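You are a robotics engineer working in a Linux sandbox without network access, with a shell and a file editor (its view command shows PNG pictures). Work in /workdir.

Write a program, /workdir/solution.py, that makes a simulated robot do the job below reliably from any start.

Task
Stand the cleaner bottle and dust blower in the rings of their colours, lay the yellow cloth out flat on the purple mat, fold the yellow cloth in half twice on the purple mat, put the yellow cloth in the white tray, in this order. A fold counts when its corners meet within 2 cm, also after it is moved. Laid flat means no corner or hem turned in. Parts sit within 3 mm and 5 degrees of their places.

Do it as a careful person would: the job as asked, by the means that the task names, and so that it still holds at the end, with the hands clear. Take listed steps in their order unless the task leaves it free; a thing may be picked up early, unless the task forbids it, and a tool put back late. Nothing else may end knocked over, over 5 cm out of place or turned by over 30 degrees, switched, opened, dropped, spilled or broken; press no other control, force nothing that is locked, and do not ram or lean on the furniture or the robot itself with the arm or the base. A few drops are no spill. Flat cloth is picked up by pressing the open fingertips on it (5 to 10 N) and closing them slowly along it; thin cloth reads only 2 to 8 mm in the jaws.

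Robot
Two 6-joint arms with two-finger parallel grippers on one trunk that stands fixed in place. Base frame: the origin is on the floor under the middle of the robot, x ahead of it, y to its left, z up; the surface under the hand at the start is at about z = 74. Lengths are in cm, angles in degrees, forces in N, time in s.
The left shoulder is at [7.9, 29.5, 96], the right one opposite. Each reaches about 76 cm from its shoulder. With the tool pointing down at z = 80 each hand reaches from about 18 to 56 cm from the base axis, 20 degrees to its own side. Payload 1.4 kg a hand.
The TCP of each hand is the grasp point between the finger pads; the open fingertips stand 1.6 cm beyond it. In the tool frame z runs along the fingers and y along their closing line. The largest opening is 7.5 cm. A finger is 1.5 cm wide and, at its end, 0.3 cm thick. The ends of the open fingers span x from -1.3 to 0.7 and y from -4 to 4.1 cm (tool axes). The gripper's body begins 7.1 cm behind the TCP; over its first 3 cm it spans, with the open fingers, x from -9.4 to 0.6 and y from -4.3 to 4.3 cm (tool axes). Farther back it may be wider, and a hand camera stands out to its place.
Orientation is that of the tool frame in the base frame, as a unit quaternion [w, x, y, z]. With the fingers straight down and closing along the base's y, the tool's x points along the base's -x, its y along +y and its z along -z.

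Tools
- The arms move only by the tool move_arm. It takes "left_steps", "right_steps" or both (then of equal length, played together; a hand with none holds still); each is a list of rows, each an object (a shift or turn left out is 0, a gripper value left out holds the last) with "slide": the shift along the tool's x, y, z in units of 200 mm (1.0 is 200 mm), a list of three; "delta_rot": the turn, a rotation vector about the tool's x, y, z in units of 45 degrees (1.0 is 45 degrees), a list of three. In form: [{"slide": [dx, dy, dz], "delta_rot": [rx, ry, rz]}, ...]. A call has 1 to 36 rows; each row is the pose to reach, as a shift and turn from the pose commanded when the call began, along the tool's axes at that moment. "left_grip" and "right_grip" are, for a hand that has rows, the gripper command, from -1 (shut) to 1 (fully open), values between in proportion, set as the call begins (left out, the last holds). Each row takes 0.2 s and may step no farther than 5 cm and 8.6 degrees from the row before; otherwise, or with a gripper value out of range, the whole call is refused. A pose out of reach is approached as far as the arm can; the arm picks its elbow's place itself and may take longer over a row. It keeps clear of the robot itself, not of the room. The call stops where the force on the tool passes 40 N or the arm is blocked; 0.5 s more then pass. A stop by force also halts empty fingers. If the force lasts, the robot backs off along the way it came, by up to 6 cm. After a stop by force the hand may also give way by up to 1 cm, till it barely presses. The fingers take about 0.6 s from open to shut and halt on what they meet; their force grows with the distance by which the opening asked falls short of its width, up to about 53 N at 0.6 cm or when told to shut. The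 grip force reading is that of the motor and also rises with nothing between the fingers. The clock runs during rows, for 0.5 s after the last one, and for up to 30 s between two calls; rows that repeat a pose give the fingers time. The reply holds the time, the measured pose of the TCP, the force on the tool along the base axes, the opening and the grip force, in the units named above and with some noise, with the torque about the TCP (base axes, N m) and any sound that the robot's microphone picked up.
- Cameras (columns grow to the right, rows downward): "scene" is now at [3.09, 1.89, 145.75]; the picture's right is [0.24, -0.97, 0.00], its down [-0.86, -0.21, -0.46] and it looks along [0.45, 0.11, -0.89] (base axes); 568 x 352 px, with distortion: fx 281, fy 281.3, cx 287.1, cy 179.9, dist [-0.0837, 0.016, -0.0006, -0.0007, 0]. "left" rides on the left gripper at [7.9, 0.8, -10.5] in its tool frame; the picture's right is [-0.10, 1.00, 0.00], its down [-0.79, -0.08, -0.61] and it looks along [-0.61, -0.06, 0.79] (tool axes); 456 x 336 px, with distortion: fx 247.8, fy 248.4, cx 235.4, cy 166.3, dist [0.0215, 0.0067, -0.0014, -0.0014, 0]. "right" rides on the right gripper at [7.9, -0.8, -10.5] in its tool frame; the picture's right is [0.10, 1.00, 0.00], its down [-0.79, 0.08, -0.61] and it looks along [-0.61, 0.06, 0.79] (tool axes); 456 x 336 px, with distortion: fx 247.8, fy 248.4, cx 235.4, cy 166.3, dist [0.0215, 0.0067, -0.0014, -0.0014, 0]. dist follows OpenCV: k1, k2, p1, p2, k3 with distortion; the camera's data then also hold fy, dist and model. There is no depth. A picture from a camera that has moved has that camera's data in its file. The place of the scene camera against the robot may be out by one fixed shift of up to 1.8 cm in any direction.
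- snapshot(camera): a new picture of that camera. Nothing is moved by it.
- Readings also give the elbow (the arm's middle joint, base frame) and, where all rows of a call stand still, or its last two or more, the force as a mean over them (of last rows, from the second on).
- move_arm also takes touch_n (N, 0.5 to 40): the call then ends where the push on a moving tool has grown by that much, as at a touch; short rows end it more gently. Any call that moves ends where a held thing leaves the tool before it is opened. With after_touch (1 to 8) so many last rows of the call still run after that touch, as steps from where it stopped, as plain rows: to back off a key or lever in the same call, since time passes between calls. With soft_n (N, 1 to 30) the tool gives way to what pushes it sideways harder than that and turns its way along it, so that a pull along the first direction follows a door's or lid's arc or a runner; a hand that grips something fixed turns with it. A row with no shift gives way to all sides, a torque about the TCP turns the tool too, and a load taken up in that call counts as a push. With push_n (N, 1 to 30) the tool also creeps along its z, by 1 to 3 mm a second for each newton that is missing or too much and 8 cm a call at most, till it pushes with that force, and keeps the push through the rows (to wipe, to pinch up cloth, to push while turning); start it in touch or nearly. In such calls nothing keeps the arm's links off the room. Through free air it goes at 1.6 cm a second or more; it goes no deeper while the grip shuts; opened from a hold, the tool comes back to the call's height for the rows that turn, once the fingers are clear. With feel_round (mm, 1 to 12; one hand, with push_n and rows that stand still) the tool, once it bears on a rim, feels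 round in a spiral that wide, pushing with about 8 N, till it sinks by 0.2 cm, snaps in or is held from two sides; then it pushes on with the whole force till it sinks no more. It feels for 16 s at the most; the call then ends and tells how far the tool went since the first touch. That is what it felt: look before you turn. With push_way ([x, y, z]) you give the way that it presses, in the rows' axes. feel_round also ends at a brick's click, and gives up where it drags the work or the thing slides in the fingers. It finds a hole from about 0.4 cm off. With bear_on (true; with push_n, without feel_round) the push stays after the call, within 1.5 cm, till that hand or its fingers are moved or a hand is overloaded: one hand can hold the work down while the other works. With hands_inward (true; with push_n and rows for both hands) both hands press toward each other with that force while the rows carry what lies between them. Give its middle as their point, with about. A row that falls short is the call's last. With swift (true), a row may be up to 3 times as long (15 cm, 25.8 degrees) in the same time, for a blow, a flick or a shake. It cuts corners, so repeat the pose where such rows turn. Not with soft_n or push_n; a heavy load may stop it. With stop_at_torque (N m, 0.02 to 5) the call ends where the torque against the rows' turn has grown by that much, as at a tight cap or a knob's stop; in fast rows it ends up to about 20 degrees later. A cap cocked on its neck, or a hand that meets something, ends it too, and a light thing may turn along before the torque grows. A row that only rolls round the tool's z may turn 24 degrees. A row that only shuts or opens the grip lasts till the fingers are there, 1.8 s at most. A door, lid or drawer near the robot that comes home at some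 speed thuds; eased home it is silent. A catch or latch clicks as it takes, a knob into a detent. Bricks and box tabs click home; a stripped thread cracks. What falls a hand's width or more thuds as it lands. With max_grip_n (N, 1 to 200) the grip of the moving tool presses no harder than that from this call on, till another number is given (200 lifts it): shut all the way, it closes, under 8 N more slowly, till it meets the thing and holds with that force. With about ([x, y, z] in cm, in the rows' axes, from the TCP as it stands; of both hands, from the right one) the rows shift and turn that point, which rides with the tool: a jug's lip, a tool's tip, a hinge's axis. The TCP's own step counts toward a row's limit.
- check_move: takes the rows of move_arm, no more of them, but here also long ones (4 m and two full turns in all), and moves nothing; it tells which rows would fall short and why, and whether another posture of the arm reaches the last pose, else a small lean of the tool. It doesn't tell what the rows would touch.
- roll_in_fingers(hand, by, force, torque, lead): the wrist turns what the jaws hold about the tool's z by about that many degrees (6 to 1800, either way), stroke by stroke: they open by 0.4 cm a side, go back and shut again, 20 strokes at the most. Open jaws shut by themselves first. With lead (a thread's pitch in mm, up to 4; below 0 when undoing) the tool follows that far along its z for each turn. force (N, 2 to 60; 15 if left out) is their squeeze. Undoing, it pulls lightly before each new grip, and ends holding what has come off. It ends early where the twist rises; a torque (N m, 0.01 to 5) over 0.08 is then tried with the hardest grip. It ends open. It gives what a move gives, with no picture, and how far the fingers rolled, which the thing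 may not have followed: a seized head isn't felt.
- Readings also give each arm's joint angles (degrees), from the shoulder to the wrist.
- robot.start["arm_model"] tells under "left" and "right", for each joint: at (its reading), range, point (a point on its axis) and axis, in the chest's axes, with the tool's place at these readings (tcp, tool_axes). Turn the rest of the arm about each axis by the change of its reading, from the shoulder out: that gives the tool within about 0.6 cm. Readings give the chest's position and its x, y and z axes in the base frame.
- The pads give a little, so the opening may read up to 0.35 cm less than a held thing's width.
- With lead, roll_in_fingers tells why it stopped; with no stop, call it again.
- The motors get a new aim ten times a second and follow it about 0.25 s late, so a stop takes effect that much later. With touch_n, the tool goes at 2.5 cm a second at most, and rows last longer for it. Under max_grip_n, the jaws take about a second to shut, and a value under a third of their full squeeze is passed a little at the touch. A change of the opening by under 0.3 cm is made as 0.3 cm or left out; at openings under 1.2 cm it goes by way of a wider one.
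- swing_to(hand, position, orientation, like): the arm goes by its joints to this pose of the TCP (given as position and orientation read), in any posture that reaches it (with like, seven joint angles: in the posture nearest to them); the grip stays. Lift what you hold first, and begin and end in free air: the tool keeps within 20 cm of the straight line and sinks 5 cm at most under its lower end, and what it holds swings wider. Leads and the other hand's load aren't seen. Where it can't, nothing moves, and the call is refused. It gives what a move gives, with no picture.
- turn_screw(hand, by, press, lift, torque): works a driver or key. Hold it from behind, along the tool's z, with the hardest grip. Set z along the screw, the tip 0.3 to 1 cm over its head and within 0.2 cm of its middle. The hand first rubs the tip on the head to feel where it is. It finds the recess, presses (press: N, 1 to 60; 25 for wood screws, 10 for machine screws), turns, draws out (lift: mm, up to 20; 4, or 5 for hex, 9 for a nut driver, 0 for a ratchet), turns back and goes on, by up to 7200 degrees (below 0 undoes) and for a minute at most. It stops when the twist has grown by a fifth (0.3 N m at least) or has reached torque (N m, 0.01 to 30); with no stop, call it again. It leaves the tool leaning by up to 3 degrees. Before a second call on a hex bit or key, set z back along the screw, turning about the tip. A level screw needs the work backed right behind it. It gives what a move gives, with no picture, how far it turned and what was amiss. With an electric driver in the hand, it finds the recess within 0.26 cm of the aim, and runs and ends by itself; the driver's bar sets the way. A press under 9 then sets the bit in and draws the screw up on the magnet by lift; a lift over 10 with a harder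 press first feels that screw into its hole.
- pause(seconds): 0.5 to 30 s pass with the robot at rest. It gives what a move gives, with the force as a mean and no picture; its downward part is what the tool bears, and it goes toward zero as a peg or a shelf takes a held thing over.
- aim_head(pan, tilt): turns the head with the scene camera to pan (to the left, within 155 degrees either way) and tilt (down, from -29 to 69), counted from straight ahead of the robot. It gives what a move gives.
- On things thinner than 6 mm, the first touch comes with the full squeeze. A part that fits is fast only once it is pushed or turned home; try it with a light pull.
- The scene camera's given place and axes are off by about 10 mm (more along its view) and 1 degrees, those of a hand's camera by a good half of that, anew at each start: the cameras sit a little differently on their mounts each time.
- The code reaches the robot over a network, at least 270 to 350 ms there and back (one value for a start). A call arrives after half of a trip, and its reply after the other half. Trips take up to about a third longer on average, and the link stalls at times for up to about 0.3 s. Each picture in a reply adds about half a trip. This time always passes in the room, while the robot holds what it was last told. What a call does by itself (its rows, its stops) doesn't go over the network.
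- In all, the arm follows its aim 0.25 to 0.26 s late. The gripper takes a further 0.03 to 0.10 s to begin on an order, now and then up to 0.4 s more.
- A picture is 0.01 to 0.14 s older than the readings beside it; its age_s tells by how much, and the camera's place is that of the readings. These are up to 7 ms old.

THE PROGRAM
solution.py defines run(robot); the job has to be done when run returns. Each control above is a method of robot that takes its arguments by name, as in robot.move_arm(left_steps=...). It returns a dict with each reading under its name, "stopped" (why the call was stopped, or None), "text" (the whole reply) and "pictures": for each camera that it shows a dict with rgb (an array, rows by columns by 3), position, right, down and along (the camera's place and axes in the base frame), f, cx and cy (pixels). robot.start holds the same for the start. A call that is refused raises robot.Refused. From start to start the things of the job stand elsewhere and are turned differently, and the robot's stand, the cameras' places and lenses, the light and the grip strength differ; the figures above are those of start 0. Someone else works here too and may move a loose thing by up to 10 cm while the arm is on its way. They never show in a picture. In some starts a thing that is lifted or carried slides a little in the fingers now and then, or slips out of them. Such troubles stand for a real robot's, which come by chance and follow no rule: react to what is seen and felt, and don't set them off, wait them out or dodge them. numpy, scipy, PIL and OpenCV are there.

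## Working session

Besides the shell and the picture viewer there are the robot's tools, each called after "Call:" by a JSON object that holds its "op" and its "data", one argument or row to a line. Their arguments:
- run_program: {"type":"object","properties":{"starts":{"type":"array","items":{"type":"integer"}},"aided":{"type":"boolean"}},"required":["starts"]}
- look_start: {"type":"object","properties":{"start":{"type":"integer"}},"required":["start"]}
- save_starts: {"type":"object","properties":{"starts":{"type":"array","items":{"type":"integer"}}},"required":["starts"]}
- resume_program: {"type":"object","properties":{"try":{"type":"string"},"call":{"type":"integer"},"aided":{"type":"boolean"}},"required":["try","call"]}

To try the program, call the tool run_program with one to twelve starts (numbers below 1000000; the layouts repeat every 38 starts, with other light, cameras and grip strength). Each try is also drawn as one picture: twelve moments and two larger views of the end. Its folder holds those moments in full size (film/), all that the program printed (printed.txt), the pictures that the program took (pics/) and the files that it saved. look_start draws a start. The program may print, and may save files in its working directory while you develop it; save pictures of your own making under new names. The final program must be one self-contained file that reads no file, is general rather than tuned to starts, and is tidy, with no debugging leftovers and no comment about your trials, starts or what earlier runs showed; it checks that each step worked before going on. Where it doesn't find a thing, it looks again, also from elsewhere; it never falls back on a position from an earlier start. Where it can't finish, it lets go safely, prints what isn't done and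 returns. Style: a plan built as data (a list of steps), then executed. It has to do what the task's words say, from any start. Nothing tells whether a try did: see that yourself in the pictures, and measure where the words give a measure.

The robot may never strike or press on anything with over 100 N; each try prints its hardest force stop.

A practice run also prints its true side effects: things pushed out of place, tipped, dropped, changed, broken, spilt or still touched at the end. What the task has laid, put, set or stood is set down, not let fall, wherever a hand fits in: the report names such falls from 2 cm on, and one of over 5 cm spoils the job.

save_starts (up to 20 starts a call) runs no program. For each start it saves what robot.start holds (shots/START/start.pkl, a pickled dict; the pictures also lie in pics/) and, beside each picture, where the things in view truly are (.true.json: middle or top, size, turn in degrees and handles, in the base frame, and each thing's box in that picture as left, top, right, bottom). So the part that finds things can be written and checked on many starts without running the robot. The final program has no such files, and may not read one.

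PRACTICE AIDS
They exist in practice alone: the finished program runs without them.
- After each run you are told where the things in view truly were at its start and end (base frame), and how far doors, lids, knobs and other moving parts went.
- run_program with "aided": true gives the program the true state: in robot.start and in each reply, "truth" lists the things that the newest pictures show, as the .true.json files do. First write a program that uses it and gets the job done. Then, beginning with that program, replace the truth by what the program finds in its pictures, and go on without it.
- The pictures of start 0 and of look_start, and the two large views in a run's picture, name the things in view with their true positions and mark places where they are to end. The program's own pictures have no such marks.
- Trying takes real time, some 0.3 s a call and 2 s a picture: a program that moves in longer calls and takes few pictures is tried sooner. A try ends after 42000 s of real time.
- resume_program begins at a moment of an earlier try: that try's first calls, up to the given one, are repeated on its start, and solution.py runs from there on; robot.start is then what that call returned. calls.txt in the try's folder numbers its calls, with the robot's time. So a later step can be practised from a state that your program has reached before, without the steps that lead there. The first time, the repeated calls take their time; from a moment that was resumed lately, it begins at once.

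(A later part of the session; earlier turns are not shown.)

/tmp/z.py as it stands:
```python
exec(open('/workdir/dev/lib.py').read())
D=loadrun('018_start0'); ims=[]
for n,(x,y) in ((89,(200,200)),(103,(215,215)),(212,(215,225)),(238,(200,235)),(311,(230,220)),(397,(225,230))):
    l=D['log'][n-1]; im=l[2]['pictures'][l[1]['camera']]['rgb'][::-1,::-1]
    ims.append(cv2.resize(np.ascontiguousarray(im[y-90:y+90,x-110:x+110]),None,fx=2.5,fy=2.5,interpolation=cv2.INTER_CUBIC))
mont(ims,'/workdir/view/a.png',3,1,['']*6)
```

```bash
cd /workdir && cat src/80_cloth.py
```

```text
# ---------------------------------------------------------------- handling the cloth

PINCH = 4.0             # the opening from which the cloth is pinched up
TIP_DEPTH = 3.5         # from a corner to the middle of a pinch that has both fingers on the cloth
GATHER = 4.7            # the opening from which a line across the cloth is pinched up
CLOSING = (3.8, 2.9, 2.0, 1.2, 0.6, 0)      # the openings by which the fingers close on that line
FIRM = 9                # the push that keeps both fingertips from slipping on the cloth
ROUNDS = 14             # how often the cloth is laid down anew at most, till it lies flat
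SQUARE = SIDE / 2 * np.array([(-1, -1), (1, -1), (1, 1), (-1, 1)])
NEAR, FAR, LEFT, RIGHT = [3, 0], [2, 1], [2, 3], [0, 1]     # the corners that the left and the right hand take for a hem
BLUNT = 1.3             # how far the outline may stay from a corner of a flat cloth
FLAP = 2.7              # a corner that is turned in by less than this does not fall out by its weight
MARGIN = 8.0            # from a hem to the line by which the cloth is laid down
EMPTY = 0.08            # the opening under which the jaws hold nothing


class Draper:
    """Pinches up the cloth, carries it over the mat and lets go of it."""

    def __init__(self, worker):
        self.worker = worker
        self.rig, self.survey, self.arms = worker.rig, worker.survey, worker.arms
        self.held = set()

    def survey_bench(self):
        """Looks at the cloth and chooses the line along which it is laid: before the robot, on the mat, clear of the tray."""
        view = self.worker.overview()
        self.worker.locate_tray(view)
        x, y = self.survey.to_mat(np.mean([arm.linkage.base for arm in self.arms.values()], 0))
        tray = self.survey.to_mat(self.worker.tray[0])[1] - TRAY[1] / 2
        middle = min(np.clip(y, -4.5, 2), tray - SIDE / 2 - 2)
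        self.origin = np.array([x - 6, middle])
        self.near = -MAT[0] / 2 - self.origin[0]
        self.wall, self.mat_side, self.robot_line, self.tray_side = np.array([-52, -MAT[1] / 2, y, tray]) - middle
        return Sheet(view, self.survey)

    def spot(self, ahead, aside):
        return self.survey.from_mat(self.origin + [ahead, aside])

    def on_bench(self, point):
        return self.survey.to_mat(point) - self.origin

    def on_mat(self, points):
        """Whether points lie on the mat or, where the tray leaves too little of it free, just beside it."""
        ahead, aside = self.on_bench(points).T
        return ahead.min() > self.near and aside.min() > min(self.mat_side, -SIDE / 2 - 2.4) and aside.max() < self.tray_side - 0.5

    def above(self, point, height, axes):
        """Fingertips at a height over a point."""
        return at(point, self.worker.table + height), axes

    def tips(self, hand, ahead, aside, height, yaw, lean=8, tilt=0):
        """Fingertips over a spot of the bench, tilted its forward way; the yaw counts from there, as far as the wrist turns."""
        spot = self.spot(ahead, aside)
        way = self.arms[hand].bearing_to(spot)
        axes = facing(way + np.clip(wrap(self.survey.mat_yaw + yaw - way), -105, 105), lean)
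        return self.above(spot, height, turn(at(heading(self.survey.mat_yaw - 90), 0) * tilt) @ axes)

    def touching(self, point, axes, height):
        """The tool's pose that has the fingertips at a height over a point."""
        return at(point, self.worker.table + height) - TIP * axes[:, 2], axes

    def place_of(self, hand):
        return self.worker.tips(hand)[0][:2]

    def fingertips(self, hand):
        position, axes = self.arms[hand].pose
        return position + TIP * axes[:, 2]

    def height(self, hand):
        return self.fingertips(hand)[2] - self.worker.table

    def sheet(self, camera="scene", height=0.2):
        return Sheet(self.survey.look(camera), self.survey, height)

    def postures(self, hand, point, ridge, twists=(0, 12, -12, 25, -25)):
        """Ways to pinch at a point, facing along the ridge that is to rise, the best first: merit and the tool's axes."""
        options = []
        for twist in twists:
            for lean in (-20, -8, 0, 8, 16, 24, 31, 38, 44):
                axes = facing(bearing(ridge) + twist, lean)
                margin = self.worker.margin(hand, [self.touching(point, axes, height) for height in (0, 7)])
                options.append((min(margin, 1.5) - 0.03 * abs(wrap(twist, 180)) - 0.01 * abs(lean - 8), axes))
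        return sorted(options, key=lambda option: -option[0])

    def pair_postures(self, points, ridges, **wishes):
        """Merit and axes of the best way for both hands to pinch at once."""
        options = [[(merit, axes, self.arms[hand].balls(self.touching(points[hand], axes, 0)))
                    for merit, axes in self.postures(hand, points[hand], ridges[hand], **wishes)[:14]] for hand in HANDS]
        pairs = [((a[0], b[0], min(room_between(a[2], b[2]) - ARMS_APART - 2, 1.5)), a[1], b[1]) for a in options[0] for b in options[1]]
        merits, *axes = max(pairs, key=lambda pair: 2 * min(pair[0]) + sum(pair[0]))
        return min(merits), dict(zip(HANDS, axes))

    def hover(self, points, axes, height=6.0, opening=PINCH):
        """Brings the fingers over their points, the nearer one first unless the other hand is in its way."""
        goals = {hand: self.touching(point, axes[hand], height) for hand, point in points.items()}
        for hand in sorted(goals, key=lambda hand: (self.worker.margin(hand, [goals[hand]]) < 0, goals[hand][0][0])):
            if not self.worker.travel(hand, goals[hand], opening=opening, hold=1, max_grip_n=200):
                raise Setback("the hands do not get at the yellow cloth")

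    def bear_down(self, hands, force, shifts=None, step=0.8, **options):
        """Keeps the fingertips pressed on the table, at rest or while they slide."""
        down = unit(np.mean([self.arms[hand].told[1].T @ -UP for hand in hands], 0))
        self.rig.move({hand: shifted(self.arms[hand].goal, at(shifts[hand], 0) if shifts else 0) for hand in hands},
                      step=step, push_n=force, push_way=down.tolist(), **options)

    def settle(self, hands, force):
        """Lowers the fingertips till they bear on what is under them."""
        for _ in range(4):
            before = {hand: self.height(hand) for hand in hands}
            self.bear_down(hands, force, hold=3)
            if all(before[hand] - self.height(hand) < 0.3 for hand in hands):
                return

    def press(self, points, axes, force, stack=0.0):
        """Sets the fingertips down on the cloth."""
        for height, step in ((2.4, 2), (0.7, 0.8)):
            self.rig.move({hand: self.touching(points[hand], axes[hand], stack + height) for hand in points}, step=step, exact=True)
        self.settle(points, force)

    def slide(self, shifts, force=4, step=0.8):
        """Slides the pressed fingertips, and the top layer of the cloth with them; friction makes the arms trail their command."""
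        goals = {hand: self.fingertips(hand)[:2] + shift for hand, shift in shifts.items()}
        ways, ahead = {hand: unit(shift) for hand, shift in shifts.items()}, {hand: -length(shift) for hand, shift in shifts.items()}
        for share in (1, 0.6, 0.6, 0.6, 0.6, 0.6, 0.6, 0.6):
            rests = {hand: (goal - self.fingertips(hand)[:2]) @ ways[hand] for hand, goal in goals.items()}
            rests = {hand: max(share * rest, 0.3) for hand, rest in rests.items() if rest > 0.15 and ahead[hand] < 2.5}
            if not rests:
                break
            self.bear_down(rests, force, {hand: rest * ways[hand] for hand, rest in rests.items()}, step, hold=1)
            ahead.update({hand: ahead[hand] + rest for hand, rest in rests.items()})
        self.bear_down(ways, force, {hand: -0.6 * max(ahead[hand], 0) * way for hand, way in ways.items()})

    def gather(self, hands, openings, force=FIRM):
        """Closes the pressed fingertips along the cloth, from one opening to the next."""
        places = {hand: self.fingertips(hand)[:2] for hand in hands}
        for opening in openings:
            shifts = {hand: 1.5 * (place - self.fingertips(hand)[:2]) for hand, place in places.items()}
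            self.bear_down(hands, force, shifts, hold=1 if opening else 5, opening=opening)

    def pinch(self, points, axes, openings=(0,), force=7):
        """Presses the open fingertips on the cloth and closes them along it; where that leaves them empty, once more."""
        for push in (force, FIRM):
            self.press(points, axes, push)
            self.gather(points, openings, push)
            self.held.update(points)
            if not self.worker.sweep({hand: [self.above(self.place_of(hand), 1.8, axes[hand])] for hand in points}, step=1):
                self.rig.grip(points, 0)
            points = {hand: points[hand] for hand in points if self.arms[hand].gap < EMPTY}
            if not points:
                return
            self.held.difference_update(points)
            self.rig.grip(points, PINCH + 1)
        raise Setback("the fingers came up empty")

    def pinch_line(self, points, axes):
        """Pinches up a line across the flat cloth with both hands, slowly, so that one even ridge rises."""
        self.hover(points, axes, 4, GATHER)
        self.pinch(points, axes, CLOSING, FIRM)

    def carry(self, ways, **options):
        if not self.worker.sweep(ways, **options) or any(self.arms[hand].gap < EMPTY for hand in self.held):
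            raise Setback("the yellow cloth did not come along")

    def rise(self, hands, height=8.0):
        self.held.difference_update(hands)
        self.worker.sweep({hand: [shifted(self.worker.tips(hand), up * UP) for up in (1.5, height)] for hand in hands})

    def lower(self, hands, height):
        self.worker.sweep({hand: [self.above(self.place_of(hand), height, self.worker.tips(hand)[1])] for hand in hands},
                          step=0.6, exact=True)

    def release(self, *hands):
        """Lets go just over the table, so that no fold is pressed into the cloth."""
        self.lower(hands, 1.2)
        self.rig.grip(hands, PINCH)
        self.rise(hands)

    def put_down(self):
        """Lays down whatever the hands still hold, and gets them clear of it."""
        holding = [hand for hand in HANDS if hand in self.held and self.arms[hand].gap >= EMPTY]
        for hand in HANDS:
            if hand not in holding and not self.worker.is_parked(hand):
                self.rig.grip([hand], PINCH)
                self.rise([hand], max(2, 10 - self.height(hand)))
                self.worker.park(hand)
        if holding:
            middle = self.on_bench(np.mean([self.place_of(hand) for hand in holding], 0))
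            shift = self.spot(*np.clip(middle, (32, self.wall + 28), (52, self.tray_side - 18))) - self.spot(*middle)
            self.worker.sweep({hand: [self.above(self.place_of(hand) + shift, height, self.worker.tips(hand)[1])
                                      for height in (max(self.height(hand), 7), 2)] for hand in holding})
            self.release(*holding)
        self.held.clear()


class Spreader(Draper):
    """Lays the cloth out flat. A fold that is pressed stays in it, so corners are left to hang and to trail."""

    def middle(self):
        return self.on_bench((self.place_of("left") + self.place_of("right")) / 2)

    def apart(self):
        return length(self.place_of("left") - self.place_of("right"))

    def carry_pair(self, stations, yaws, **options):
        """Carries the cloth between both hands; a station gives ahead, aside, height, their distance and their tilt."""
        self.carry({hand: [self.tips(hand, ahead, aside + SIGN[hand] * span / 2, height, yaw, tilt=tilt)
                           for ahead, aside, height, span, tilt in stations] for hand, yaw in zip(HANDS, yaws)}, **options)

    def take(self, hand, point, axes):
        self.hover({hand: point}, {hand: axes})
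        self.pinch({hand: point}, {hand: axes})

    def take_heap(self, hand, sheet, attempt):
        """Pinches the heap well inside its outline, if the hand gets there."""
        for point in sheet.inner_points()[attempt % 3::3]:
            merit, axes = self.postures(hand, point, heading(self.arms[hand].bearing_to(point) - 20))[0]
            if merit > 0.5:
                self.take(hand, point, axes)
                return True
        return False

    def take_tip(self, tip, inward):
        """Pinches a tip of the outline with the right hand, facing out of the cloth, after a look from close by."""
        merit, axes = self.postures("right", tip + TIP_DEPTH * inward, -inward, (0, 12, -12, 25, -25, 40, -40))[0]
        if merit < -0.5:
            raise Setback("no hand gets at the yellow cloth")
        self.hover({"right": tip + TIP_DEPTH * inward}, {"right": axes}, 5)
        self.pinch({"right": self.sheet("right").tip_near(tip, -inward) + TIP_DEPTH * inward}, {"right": axes})

    def fetch(self):
        """Lifts the cloth with the left hand and lays it where the right one gets at it."""
        here = self.on_bench(self.place_of("left"))
        self.carry({"left": [self.tips("left", *here, 20, -20), self.tips("left", 34, min(here[1], 12), 46, -30),
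                             self.tips("left", 34, 6, 30, -30), self.tips("left", 36, -10, 3, -40)]})
        self.release("left")

    def trail(self):
        """Lets the cloth hang from the right hand and trails it over the bench; a corner ends farthest from the hand."""
        start = np.array([38.0, min(self.tray_side - 11, 17)])
        yaw = -math.degrees(math.asin(min((start[1] - self.wall - 14) / 52, 1)))
        start[0] -= 14 * heading(yaw)[0]
        here = self.on_bench(self.place_of("right"))
        self.carry({"right": [shifted(self.worker.tips("right"), 9 * UP), self.tips("right", *(here + start) / 2, 36, 0, 25),
                              self.tips("right", *start, 51, yaw, 35)]}, step=2.8, hold=4)
        self.carry({"right": [self.tips("right", *(start + far * heading(yaw)), height, yaw, lean)
                              for far, height, lean in ((7, 45, 35), (41, 8, 15), (52, 2.5, 8))]})

    def change_ends(self, sheet):
        """Lets go of the trailed cloth and pinches its farthest tip instead."""
        tip, inward, _ = sheet.corner(length(sheet.points - self.place_of("right")).argmax())
        self.release("right")
        self.take_tip(tip, inward)

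    def take_shoulder(self, failed):
        """Trails the cloth till it is as long as its diagonal, so that a corner is held, and pinches it with the left hand too."""
        for _ in range(5):
            self.trail()
            sheet = self.sheet()
            if length(sheet.points - self.place_of("right")).max() > DIAGONAL - 9:
                taken = self.take_second(self.shoulders(sheet), failed)
                if taken:
                    return failed + taken
            self.change_ends(sheet)
            failed = []
        raise Setback("no corner of the yellow cloth is to be found")

    def shoulders(self, sheet):
        """Places for the left hand where the trailed cloth is widest, about a hem's length from the right one, with their merit."""
        held, found = self.place_of("right"), []
        distances = length(sheet.points - held)
        for side in (1, -1):
            way = side * left_of(unit(sheet.points[distances.argmax()] - held))
            shoulder = sheet.points[np.where((distances > 25) & (distances < SIDE), sheet.points @ way, -np.inf).argmax()]
            found.append((min((shoulder - held) @ way, 10), shoulder - 2.4 * way + 1.5 * unit(held - shoulder)))
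        return found

    def next_corners(self, sheet):
        """Places for the left hand at a corner that lies at the near end of a hem from the right one, with their merit."""
        held, found = self.place_of("right"), []
        for index in sheet.tips():
            tip, _, angle = sheet.corner(index)
            if 27 < length(tip - held) < SIDE + 1 and angle < 120 and self.on_bench(tip)[0] < self.on_bench(held)[0] - 18:
                found.append((-self.on_bench(tip)[1] / 5, sheet.side_grip(index, held, -1, 5.5)[0]))
        return found

    def take_second(self, places, failed=()):
        """Pinches the best of some places with the left hand, facing the right one, but none where that has failed; gives the place."""
        options = [(worth, point, *self.postures("left", point, self.place_of("right") - point)[0]) for worth, point in places
                   if all(length(point - known) > 5 for known in failed)]
        options = [(worth + 3 * merit, point, axes) for worth, point, merit, axes in options if merit > -0.5]
        if options:
            _, point, axes = max(options, key=lambda option: option[0])
            self.take("left", point, axes)
            return [point]
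        return []

    def lay_roughly(self):
        """Hangs the cloth up between both hands and lays it down away from the robot; the left hand lets go."""
        span, yaws = self.apart() + 0.5, (-80, -60)
        near, aside = max(self.near + 2, 25), min(self.tray_side - 12 - span / 2, 0)
        pivot, shares = self.place_of("right"), np.array([0.33, 0.67, 1])
        ways = self.survey.mat_yaw + 110 + (1 - shares) * wrap(bearing(self.place_of("left") - pivot) - self.survey.mat_yaw - 110)
        self.carry({hand: [self.above(pivot + reach * heading(way), 12 * share, self.worker.tips(hand)[1]) for way, share in zip(ways, shares)]
                    for hand, reach in zip(HANDS, (span - 1, 0))})
        self.carry_pair([(near + 3, aside, 39, span - 0.5, 0), (near, aside, 37, span, 0)], yaws, hold=4)
        self.carry_pair([(near + 1, aside, 33, span, 0), (near + 27, aside, 7, span, 15), (61, aside, 2, span - 0.3, 20)], yaws)
        self.release("left")
        self.worker.park("left")

    def open_out(self, sheet, attempt):
        """Gets a corner of the heap into the right hand and lays the cloth down by that and a second place, till a hem lies clean."""
        if not self.take_heap("right", sheet, attempt):
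            if not self.take_heap("left", sheet, attempt):
                raise Setback("no hand gets at the yellow cloth")
            return self.fetch()
        places, failed = [], []
        for _ in range(5):
            if not self.take_second(places):
                failed = self.take_shoulder(failed)
            self.lay_roughly()
            sheet = self.sheet()
            if any(flaw < 1.5 and way < 0 for flaw, way, _ in self.hems_of(sheet)):
                break
            places = self.next_corners(sheet)
        self.release("right")

    def hems_of(self, sheet):
        """Stretches of the outline that may be the near or the far hem, the cleanest first: flaw, the way out across it, its ends."""
        tips, found = sheet.tips(), []
        for ends in itertools.permutations(tips, 2):
            chord = np.diff(self.on_bench(sheet.points[list(ends)]), axis=0)[0]
            if 26 < length(chord) < SIDE + 2 and abs(unit(chord)[1]) > 0.7 and sheet.bulge(*ends) < 6:
                angles = sum(max(abs(sheet.corner(index)[2] - 95) - 15, 0) for index in ends)
                found.append((max(SIDE - 2 - length(chord), 0) + max(sheet.bulge(*ends) - 1.6, 0) + angles / 10, np.sign(chord[1]), ends))
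        return sorted(found)

    def lay(self, way, margin, flip):
        """Hangs the cloth up by a line near a hem and lays it down that way, away from the robot or toward it.

        The hands go back as the margin lands, so that its hem trails too; this leaves a pleat behind it."""
        span, leaf, drag, yaws = min(self.apart() + 2, SIDE - 2.5), SIDE - margin, margin + 3, (-90, 90)
        free = max(self.near + 19.5, 44.8) - way * SIDE / 2
        end, tilt = free + way * (leaf - 0.55 * drag), 33 * way
        back = end - 0.58 * margin * way
        lifted = [(*(self.middle() - [6 * way * (-1) ** flip, 0]), 12, self.apart(), 0)]
        self.carry_pair(lifted + [(free + 4.5 * way, 0, leaf + 3, span, 0), (free - 4.5 * way, 0, leaf + 2, span, 0)], yaws, hold=3)
        self.carry_pair([(free - 3.5 * way, 0, leaf - 1.5, span, 0), (free + way * (leaf - drag - 2.5), 0, drag + 1, span, tilt),
                         (end, 0, drag, span, tilt)], yaws, step=1.8)
        self.carry_pair([(end, 0, margin - 0.5, span, tilt), (back, 0, margin - 4.5, span, tilt), (back, 0, 2.2, span, tilt)], yaws, step=1.2)
        self.rig.grip(HANDS, 3)
        self.worker.sweep({hand: [shifted(self.worker.tips(hand), at(-2 * way * heading(self.survey.mat_yaw), 2.5))] for hand in HANDS})
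        self.rise(HANDS)

    def lay_by_hem(self, sheet, lays):
        """Lays the cloth down anew by the cleanest hem that the hands get at, and draws that hem to its place.

        A small flap that could not be stroked out lies underneath, so then the cloth is turned over."""
        options = []
        for flaw, way, ends in self.hems_of(sheet)[:4]:
            grips = [sheet.side_grip(index, sheet.points[far], side, MARGIN) for index, far, side in zip(ends, ends[::-1], (-1, 1))]
            points = {hand: point for hand, (point, _) in zip(HANDS, grips[::-int(way)])}
            merit, axes = self.pair_postures(points, {hand: points[other(hand)] - points[hand] for hand in HANDS}, twists=(0, 12, -12))
            if merit > 0 and flaw < 6:
                options.append((flaw + 0.2 * way + 0.5 * lays.count(way), way, np.mean([margin for _, margin in grips]), points, axes))
        if not options:
            return False
        _, way, margin, points, axes = min(options, key=lambda option: option[0])
        flip = bool(lays) and sheet.share > 0.9 and BLUNT < Quad(sheet, self.survey.mat_yaw).blunt.max() < FLAP
        way *= (-1) ** flip
        lays.append(way)
        self.pinch_line(points, axes)
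        self.lay(way, margin, flip)
        self.stretch(Quad(self.survey_bench(), self.survey.mat_yaw), FAR if way > 0 else NEAR)
        return True

    def square_for(self, tips, pair):
        """The corners of the flat cloth in a good place, as near as can be to most of these tips; a near or far pair hardly counts."""
        model, trust = SQUARE @ [1, 1j], np.array([0.01 if k in pair and pair in (NEAR, FAR) else 1 for k in range(4)])
        tips, weights = self.on_bench(tips) @ [1, 1j], trust
        for _ in range(12):
            middle, centre = np.average([tips, model], 1, weights)
            spin = np.exp(1j * np.clip(np.angle(weights @ ((tips - middle) * np.conj(model - centre))), -0.13, 0.13))
            square = middle + (model - centre) * spin
            weights = trust / np.maximum(np.abs(square - tips), 0.4)
        square = np.c_[square.real, square.imag]
        square += np.minimum([66, min(self.tray_side - 1.5, SIDE / 2 + 4)] - square.max(0), 0)
        square += np.maximum([max(self.near + 1.2, 24), max(self.mat_side + 1, -SIDE / 2 - 4)] - square.min(0), 0)
        return np.array([self.spot(*corner) for corner in square])

    def stretch(self, quad, pair):
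        """Presses on two corners and draws them taut and then to where they belong, which pulls the pleats out."""
        square = self.square_for(quad.tips, pair)
        outward = unit(square - square.mean(0))[pair]
        beyond = np.maximum(((quad.tips - quad.corners)[pair] * outward).sum(1, keepdims=True), 0)
        points, shifts = quad.tips[pair] - (1.85 + np.minimum(beyond, 0.8)) * outward, (square - quad.tips)[pair] + 0.5 * outward
        ends = dict(zip(HANDS, points + shifts))
        merit, axes = self.pair_postures(ends, {hand: end - self.arms[hand].linkage.base for hand, end in ends.items()},
                                         twists=(0, 25, -25, 50, -50))
        if merit < 0:
            return False
        self.hover(dict(zip(HANDS, points)), axes, 5, 0)
        self.press(dict(zip(HANDS, points)), axes, 4, 0.3)
        along = unit(points[0] - points[1])
        taut = np.outer(shifts @ along, along)
        for part in (taut, shifts - taut):
            self.slide(dict(zip(HANDS, part)))
        self.rise(HANDS, 6)
        return True

    def smooth(self, quad, k):
        """Pins the cloth with one fingertip and strokes a corner out with the other by opening the hand."""
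        hand, corner, out = HANDS[k < 2], quad.corners[k], -unit(quad.hems(k).sum(0))
        merit, axes = self.postures(hand, corner - 3 * out, left_of(out), (0, 15, -15, 30, -30, 180, 165, -165, 150, -150))[0]
        if merit < 0:
            return False
        way = unit(axes[:2, 1]) * np.sign(axes[:2, 1] @ out)
        axes = turn(at(left_of(way), 0) * -2) @ axes
        start = corner - 6.8 * way - 0.7 * np.clip(-8 * axes[2, 0], -1, 1) * axes[:2, 0]
        self.hover({hand: start}, {hand: axes}, 4, 0)
        self.press({hand: start}, {hand: axes}, 5)
        for opening in (2.5, 5, JAWS):
            self.bear_down([hand], 5, {hand: start + opening / 2 * way - self.fingertips(hand)[:2]}, 0.7, hold=1, opening=opening)
        self.rise([hand], 5)
        return True

    def remedies(self, quad, lays):
        """What may be done about the flaws of a cloth that lies open, each with how much it promises."""
        short = SIDE - length(np.roll(quad.tips, -1, 0) - quad.tips)
        if short.max() > 15 or quad.blunt.max() > 4:
            return []
        found = [(2 * blunt, self.smooth, k) for k, blunt in enumerate(quad.blunt) if BLUNT < blunt and (blunt < FLAP or lays > 2)]
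        for pair in (NEAR, FAR, LEFT, RIGHT):
            square = self.square_for(quad.tips, pair)
            needs = (square - quad.tips)[pair]
            gain = (needs * unit(square - square.mean(0))[pair]).sum() + 0.5 * length(needs).sum()
            gain += SIDE - length(np.subtract(*quad.tips[pair]))
            if gain > 2 and quad.blunt[pair].max() < FLAP and (pair in (NEAR, FAR) or min(short[0], short[2]) < 5):
                found.append((gain - 2, self.stretch, pair))
        return found

    def mend(self, sheet, lays, tried):
        """Tries the best remedy; one that has been tried is tried again only if the cloth has since come to lie more open."""
        quad = Quad(sheet, self.survey.mat_yaw)
        for _, act, place in sorted(self.remedies(quad, lays), key=lambda remedy: -remedy[0]):
            if sheet.share > tried.get((act, str(place)), 0) + 0.04:
                tried[act, str(place)] = sheet.share
                if act(quad, place):
                    return True
        return False

    def is_flat(self, sheet):
        """Whether the cloth lies flat on the mat, where it can be folded."""
        quad = Quad(sheet, self.survey.mat_yaw)
        ahead, aside = self.on_bench(quad.middle)
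        return (quad.measures(SIDE, SIDE, 1.1) and quad.ragged < 1.0 and quad.blunt.max() < BLUNT and self.on_mat(quad.corners) and
                40 < ahead < 51 and abs(aside) < 4.5 and abs(wrap(bearing(quad.ahead) - self.survey.mat_yaw)) < 12)

    def within_reach(self):
        """Whether each hand gets at its side of the place where the cloth is to lie."""
        return all(length(self.spot(45, sign * SIDE / 2) - self.arms[hand].linkage.base) < 55 for hand, sign in SIGN.items())

    def spread(self):
        """Opens the heap, lays it down by a hem and mends what is left, till the cloth lies flat."""
        heaps, lays, tried = 0, [], {}
        for _ in range(ROUNDS):
            try:
                sheet = self.survey_bench()
                if not self.within_reach():
                    raise Trouble("the mat is out of one hand's reach")
                if self.is_flat(sheet):
                    return
                if lays and sheet.share > 0.6 and self.mend(sheet, len(lays), tried):
                    continue
                tried = {}
                if not (sheet.share > 0.6 and self.lay_by_hem(sheet, lays)):
                    heaps, lays = heaps + 1, []
                    self.open_out(sheet, heaps - 1)
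            except Setback:
                self.put_down()
        if not self.is_flat(self.survey_bench()):
            raise Trouble("the yellow cloth does not lie flat")
```

```bash
cd /workdir && cat src/60_job.py src/20_rig.py; cat dev/b.sh dev/s.sh dev/e31.py dev/z.py
```

```text
# ---------------------------------------------------------------- the job

# Poses for the survey: distance from the arm's base, bearing from the mat's middle, height, turn, lean.
LOOKS = [(30, 0, 27, 0, 15), (33, -16, 22, 60, 10), (40, 0, 29, 35, 35), (41, 8, 21, 75, 5), (50, 0, 22, 0, 30),
         (41, -8, 21, -75, 5), (40, 0, 29, -35, 35), (33, 16, 22, -60, 10), (26, 0, 21, 0, -8)]

PLATE = np.array([17.5, 42.0, 88.0])            # how far the robot's own plate reaches ahead, aside and up
# How far a way rises over its higher end and swerves to its left; None leaves that to the joints.
DETOURS = [(None, 0), (0, 0), (4, 0), (None, 5), (None, -5), (0, 7), (0, -7), (0, None), (8, 0), (0, 13), (0, -13), (12, 0), (6, 10), (6, -10)]
ARMS_APART = 3.5                                # the robot keeps its arms this far from each other


def box_distance(beyond):
    """Distance from a box, given how far points lie beyond its faces."""
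    return length(np.maximum(beyond, 0)) + np.minimum(beyond.max(-1), 0)


class Worker:
    """Moves and looks that every step of the job needs."""

    def __init__(self, robot):
        self.rig = Rig(robot)
        self.arms = self.rig.arms
        self.survey = Survey(self.rig)
        self.poses = {}         # where the bottle and the blower were last seen
        self.tray = None        # its middle and turn

    @property
    def table(self):
        return self.survey.table

    def parked(self, hand):
        way = self.survey.mat_yaw + (42 if hand == "left" else -12)
        return at(self.arms[hand].linkage.base + 19 * heading(way), self.table + 26), facing(way, 7)

    def is_parked(self, hand):
        return length(self.arms[hand].pose[0] - self.parked(hand)[0]) < 3.5

    def park(self, *hands):
        """Gets hands out of the way; where one has crossed to the other's side, the farther one goes first."""
        hands = sorted(hands or HANDS, key=lambda hand: -self.arms[hand].pose[0][0])
        crossed = any(SIGN[hand] * self.arms[hand].pose[0][1] < -5 for hand in hands)
        for group in [hands] * (not crossed) + [[hand] for hand in hands] * 2:
            ways = {hand: self.route(hand, self.parked(hand)) for hand in group if not self.is_parked(hand)}
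            if ways:
                self.rig.move(ways, opening=JAWS)

    def in_tray(self, spot, height=TRAY_FLOOR):
        return at(self.tray[0] + turn([0, 0, self.tray[1]])[:2, :2] @ spot, self.table + height)

    def free_space(self, points, ignore):
        """Distance of each point from all on and round the table that a hand must not hit."""
        height = points[:, 2] - self.table
        x, y = self.survey.to_mat(points).T
        gaps = [MAT[0] / 2 - x, y + 52,
                box_distance(np.c_[points[:, 0], np.abs(points[:, 1]), points[:, 2]] - PLATE)]
        gaps += [box_distance(np.c_[length(points[:, :2] - arm.linkage.base) - 7, points[:, 2] - 104]) for arm in self.arms.values()]
        if self.tray:
            x, y = ((points[:, :2] - self.tray[0]) @ turn([0, 0, self.tray[1]])[:2, :2]).T
            rim = box_distance(np.abs(np.c_[x, y]) - TRAY / 2)
            walls = np.minimum(np.abs(rim), np.maximum(np.abs(x - 8.6), rim))
            gaps.append(box_distance(np.c_[walls - 0.3, height - TRAY_RIM - 0.8]))
        for thing, (base, frame) in self.poses.items():
            if thing is not ignore:
                local = (points - base) @ frame
                gaps.append(box_distance(np.c_[length(local[:, :2]) - thing.radius, local[:, 2] - thing.height, -local[:, 2]]))
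        return np.min(gaps, 0)

    def margin(self, hand, poses, ignore=None, load=None):
        """The least room, in cm, that the hand and the joints have at these poses; a load is a thing and its hold."""
        balls = [hand_balls()]
        if load:
            ignore, (base, frame) = load
            balls.append([(*(base + frame[:, 2] * level), ignore.radius) for level in np.arange(1.5, ignore.height - 1, 2.5)])
        balls = np.vstack(balls)
        points = np.vstack([position + balls[:, :3] @ axes.T for position, axes in poses])
        may_touch = np.tile(balls[:, 2] > -3, len(poses))
        gaps = np.minimum(self.free_space(points, ignore), points[:, 2] - self.table + 2.5 * may_touch)
        arm, neighbour = self.arms[hand], self.arms[other(hand)]
        beside = neighbour.balls(neighbour.goal)
        return min((gaps - np.tile(balls[:, 3], len(poses))).min(),
                   *(min(arm.slack(pose) / 4, room_between(arm.balls(pose), beside) - ARMS_APART) for pose in poses))

    def route(self, hand, goal, load=None):
        """Way points to a pose: straight if that is clear, else over or round what stands in the way."""
        arm = self.arms[hand]
        start = arm.goal
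        joints = [arm.linkage.inverse(*pose) for pose in (start, goal)]
        side = at(unit(left_of(goal[0][:2] - start[0][:2])), 0)
        enough = min(2.5, self.margin(hand, [start, goal], load=load) - 0.1)
        tried = []
        for rise, aside in DETOURS:
            way = []
            for share in (0.12, 0.3, 0.5, 0.7, 0.88):
                position, axes = arm.linkage.forward(joints[0] + (joints[1] - joints[0]) * share)
                if aside is not None:
                    position = between(start, goal, share)[0] + side * aside * math.sin(math.pi * share) ** 0.5
                if rise is not None:
                    position[2] = max(start[0][2], goal[0][2]) + rise
                way.append((position, axes))
            way.append(goal)
            tried.append((self.margin(hand, [row[0] for row in in_steps([start], zip(way), 3, 20)], load=load), way))
            if tried[-1][0] >= enough:
                return way
        return max(tried, key=lambda entry: entry[0])[1]

    def travel(self, hand, goal, load=None, **options):
        return self.rig.move({hand: self.route(hand, goal, load)}, **options)

    def tips(self, hand):
        """Where the fingertips of a hand were last sent, with the tool's axes."""
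        position, axes = self.arms[hand].goal
        return position + TIP * axes[:, 2], axes

    def reaching(self, hand, tips):
        """The tool's pose for given fingertips, pitched outward and turned back as far as the arm's reach and wrist demand."""
        arm = self.arms[hand]
        hinge = at(heading(arm.bearing_to(tips[0]) - 90), 0)
        tried = []
        for pitch in range(95):
            axes = turn(hinge * pitch) @ tips[1]
            roll = arm.linkage.inverse(tips[0] - TIP * axes[:, 2], axes)[5] - arm.offsets[5]
            axes = axes @ turn(UP * arm.linkage.sign * (np.clip(roll, *(arm.linkage.limits[5] + [7.5, -7.5])) - roll))
            pose = tips[0] - TIP * axes[:, 2], axes
            tried.append((arm.slack(pose), pose))
            if tried[-1][0] > 7:
                break
        return max(tried, key=lambda entry: entry[0])[1]

    def sweep(self, ways, step=2.2, **options):
        """Moves the fingertips of the hands through their way points at an even pace."""
        rows = in_steps([self.tips(hand) for hand in ways], zip(*ways.values()), step, 6)
        ways = {hand: [self.reaching(hand, tips) for tips in way] for hand, way in zip(ways, zip(*rows))}
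        return self.rig.move(ways, step=4.5, **options)

    def find_mat(self):
        view = self.survey.view("scene", self.rig.robot.start["pictures"]["scene"])
        for pan in (None, 0, -40, 40):
            if pan is not None:
                self.rig.call("aim_head", pan=pan, tilt=58)
                view = self.survey.look("scene")
            if self.survey.find_mat(view):
                return
        raise Trouble("the purple mat is not in sight")

    def calibrate(self):
        survey = self.survey
        self.find_mat()
        self.park()
        self.rig.call("aim_head", pan=bearing(survey.from_mat([0, 3])), tilt=60)
        view = survey.look("scene")
        survey.find_mat(view)
        survey.add(view)
        for hand, arm in self.arms.items():
            views = []
            for reach, swing, height, twist, lean in LOOKS:
                way = arm.bearing_to(survey.mat_middle) + swing
                pose = at(arm.linkage.base + reach * heading(way), self.table + height), facing(way + twist, lean)
                if arm.slack(pose) > 2:
                    self.rig.move({hand: pose}, hold=1)
                    views.append(survey.look(hand))
                    survey.add(views[-1])
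            survey.add_fingers(views)
            self.park(hand)
        if survey.solve() > 1.5:
            raise Trouble("the cameras do not agree on the mat's place")

    def overview(self):
        """A picture of the bench with both arms out of the way."""
        self.park()
        return self.survey.look("scene")

    def locate_tray(self, view):
        near = self.tray or (self.survey.from_mat([-14, 36]), self.survey.mat_yaw)
        score, middle, yaw = find_tray(view, self.table, *near)
        if score > 0.09:
            self.tray = middle, yaw
        return score > 0.09


# ---------------------------------------------------------------- the robot

# Balls (x, y, z, radius in the tool's frame) that cover a finger, from its inner face on, and the rest of the hand.
FINGER_BALLS = np.array([(0, 0.15, 1, 0.6), (-1, 0.7, -2, 1.4), (-1, 1, -5.5, 1.5), (-4, 1, -5.5, 1.5), (-8, 1, -7, 1.5)])
HAND_BALLS = np.array([(-4.4, 0, -12, 4.6), (-4.4, 0, -17, 4.5), (8, 0, -11, 2.4)])
LIMB_RADII = (7.0, 5.5, 4.5)


def hand_balls(opening=JAWS):
    finger = FINGER_BALLS + [0, opening / 2, 0, 0]
    return np.vstack([finger, finger * [1, -1, 1, 1], HAND_BALLS])


def room_between(a, b):
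    """The least distance between two sets of balls."""
    return (length(a[:, None, :3] - b[:, :3]) - a[:, 3:] - b[:, 3]).min()


class Arm:
    """One arm: its linkage, its calibration and the pose that it was last told."""

    def __init__(self, hand, start):
        self.hand = hand
        self.linkage = Linkage(start["arm_model"][hand], np.array(start["chest position"], float))
        self.offsets = np.zeros(6)
        self.take(start)
        self.told = self.read
        self.adrift = False

    def take(self, reply):
        w, x, y, z = reply[self.hand + "_orientation"]
        self.read = np.array(reply[self.hand + "_position"], float), Rotation.from_quat([x, y, z, w]).as_matrix()
        self.joints = self.linkage.inverse(*self.read)
        self.gap = reply[self.hand + "_finger_gap"]
        self.force = np.array(reply.get(self.hand + "_mean force", reply[self.hand + "_ft_force"]), float)

    @property
    def pose(self):
        """Where the tool truly is."""
        return self.linkage.forward(self.joints + self.offsets)

    @property
    def goal(self):
        """Where the tool would truly be if it had followed its last command exactly."""
        return self.linkage.forward(self.linkage.inverse(*self.told) + self.offsets)

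    def command_for(self, pose):
        q = self.linkage.inverse(*pose)
        if q[2] <= self.linkage.crook:
            return pose
        return self.linkage.forward(q - self.offsets)

    def slack(self, pose):
        return self.linkage.slack(self.linkage.inverse(*pose) - self.offsets)

    def bearing_to(self, point):
        return bearing(np.asarray(point)[:2] - self.linkage.base)

    def balls(self, pose):
        """Balls that cover the whole arm when its tool has a pose."""
        joints, hand = self.linkage.chain(self.linkage.inverse(*pose))[0], hand_balls(4.5)
        limbs = [np.c_[np.linspace(a, b, 6), np.full(6, radius)] for a, b, radius in zip(joints, joints[1:], LIMB_RADII)]
        return np.vstack(limbs + [np.c_[pose[0] + hand[:, :3] @ pose[1].T, hand[:, 3]]])


def between(a, b, share):
    return a[0] + (b[0] - a[0]) * share, a[1] @ turn(turn_of(a[1].T @ b[1]) * share)


def shifted(pose, shift):
    return pose[0] + shift, pose[1]


def in_steps(starts, legs, step, twist=7.5):
    """Cuts the legs of a way into steps; a leg holds one pose for each hand."""
    rows = []
    for leg in legs:
        count = max(max(length(b[0] - a[0]) / step, length(turn_of(a[1].T @ b[1])) / twist) for a, b in zip(starts, leg))
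        count = max(1, math.ceil(count))
        rows += [[between(a, b, (i + 1) / count) for a, b in zip(starts, leg)] for i in range(count)]
        starts = leg
    return rows


class Rig:
    """The robot, moved by true poses in the base frame."""

    def __init__(self, robot):
        self.robot = robot
        self.arms = {hand: Arm(hand, robot.start) for hand in HANDS}

    def call(self, name, **arguments):
        reply = getattr(self.robot, name)(**arguments)
        if "left_position" in reply:
            for arm in self.arms.values():
                arm.take(reply)
        return reply

    def move(self, ways, step=3.5, hold=0, opening=None, exact=False, **options):
        """Moves the hands through their way points, step cm a row; says whether they got through.

        With exact, the command makes up for how far each hand now rests off its last command."""
        arms = [self.arms[hand] for hand in ways]
        ways = [way if isinstance(way, list) else [way] for way in ways.values()]
        if exact:
            ways = [[shifted(pose, np.clip(arm.goal[0] - arm.pose[0], -1, 1)) for pose in way] for arm, way in zip(arms, ways)]
        rows = in_steps([arm.goal for arm in arms], zip(*ways), step)
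        rows = [[arm.command_for(pose) for arm, pose in zip(arms, row)] for row in rows + rows[-1:] * hold]
        rows = in_steps([arm.told for arm in arms], rows, 4.9, 8.4)
        for first in range(0, len(rows), 36):
            part = rows[first:first + 36]
            arguments = dict(options)
            for arm, poses in zip(arms, zip(*part)):
                position, axes = arm.told
                arguments[arm.hand + "_steps"] = [{"slide": ((p - position) @ axes / 20).round(6).tolist(),
                                                   "delta_rot": (turn_of(axes.T @ a) / 45).round(6).tolist()} for p, a in poses]
                if opening is not None:
                    arguments[arm.hand + "_grip"] = 2 * opening / JAWS - 1
            reply = self.call("move_arm", **arguments)
            yielding = "push_n" in options or "soft_n" in options
            short = bool(reply["stopped"])
            for arm, pose in zip(arms, part[-1]):
                short |= not yielding and (length(arm.read[0] - pose[0]) > 2.5 or length(turn_of(arm.read[1].T @ pose[1])) > 8)
            for arm, pose in zip(arms, part[-1]):
                arm.told = arm.read if short or yielding or arm.adrift else pose
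                arm.adrift = short or yielding
            if short:
                return False
        return True

    def grip(self, hands, opening, **options):
        """Opens or shuts fingers with the hands at rest."""
        for hand in hands:
            options.update({hand + "_steps": [{}], hand + "_grip": 2 * opening / JAWS - 1})
        self.call("move_arm", **options)
#!/bin/bash
cd /workdir; cat src/*.py dev/hooks.py dev/x.py dev/y.py ${2:+dev/$2.py} dev/$1.py > solution.py; python -m py_compile solution.py && echo built
#!/bin/bash
# one-line story of each run of a batch
for r in $(ls -d /workdir/runs/$1_*); do echo "$(basename $r): $(grep -E '^\[[0-9]+\] (-- (trail|lay|fetch|open|stretch|smooth|put_down|fold|draw)|== (FLAT|FOLD|TRAY|END)|TROUBLE|CRASH| *!! SETBACK|  <(rough|stretched|smoothed))' $r/dbg.txt | sed -E 's/^\[([0-9]+)\] +<(rough|stretched|smoothed)> t=[0-9]+ open ([0-9.]+) top ([0-9.]+).*/=\3@\1/; s/^\[[0-9]+\] +//; s/-- //; s/ \(\)//; s/ t=[0-9]+.*//; s/lay_roughly/R/; s/open_out.*/OPEN/; s/trail/T/; s/ done//; s/stretch \[([0-9]), ([0-9])\]/s\1\2/; s/lay \((-?)1.00, ([0-9.]+), (F|T)[a-z]+\)/Z\1[\2\3]/; s/!! SETBACK (the yellow cloth )?/!!/' | tr '\n' ' ' | cut -c1-${2:-600})"; done
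SETBACKS = 1; ROUNDS = 9
def _saved(name):
    def f(s, r, *a): save_state(s.worker, '%s%d' % (name, len(LOG)))
    return f
after(Folder, 'fold_once', _saved('strip')); after(Folder, 'fold_twice', _saved('packet'))
after(Spreader, 'lay_roughly', lambda s, r: TAG.__setitem__(0, 'rough'))
after(Spreader, 'trail', lambda s, r: TAG.__setitem__(0, 'trail'))
after(Spreader, 'lay', lambda s, r, *a: TAG.__setitem__(0, 'zed'))
after(Spreader, 'stretch', lambda s, r, *a: TAG.__setitem__(0, 'stretched'))
after(Spreader, 'smooth', lambda s, r, *a: TAG.__setitem__(0, 'smoothed'))
_spread = Spreader.spread
def spread(s):
    try: _spread(s)
    except Trouble: s.is_flat(s.survey_bench()); raise
Spreader.spread = spread
run = guarded(whole)
SETBACKS = 0

def _cap(s, *a):
    if isinstance(s, Spreader) and now() > CAP[0] and not CAP[1:]: CAP.append(1); raise Trouble('time cap')
CAP = [520]
before(Spreader, 'lay_by_hem', _cap); before(Spreader, 'open_out', _cap); before(Spreader, 'trail', _cap)
# draw in stages, and a stroke of the top layer by the truth
_carry1 = Draper.carry
def carry(s, ways, **k):
    if sys._getframe(1).f_code.co_name != 'draw_into_tray':
        if sys._getframe(1).f_code.co_name == 'fold':
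            f = sys._getframe(1).f_locals; PEEKS.clear(); _carry1(s, ways, **k); PEEKS.append(1); apart(s); peek('carried')
            return packet('carried', bearing(f['way'])) if f['tilt'] else layers('carried')
        PEEKS.clear(); _carry1(s, ways, **k); PEEKS.append(1); return apart(s)
    _carry1(s, ways, **k)
Folder.carry = carry
def apart(s): dbg('   apart told %.2f is %.2f' % (length(s.place_of('left') - s.place_of('right')), length((s.fingertips('left') - s.fingertips('right'))[:2])), hands_text(s))
```

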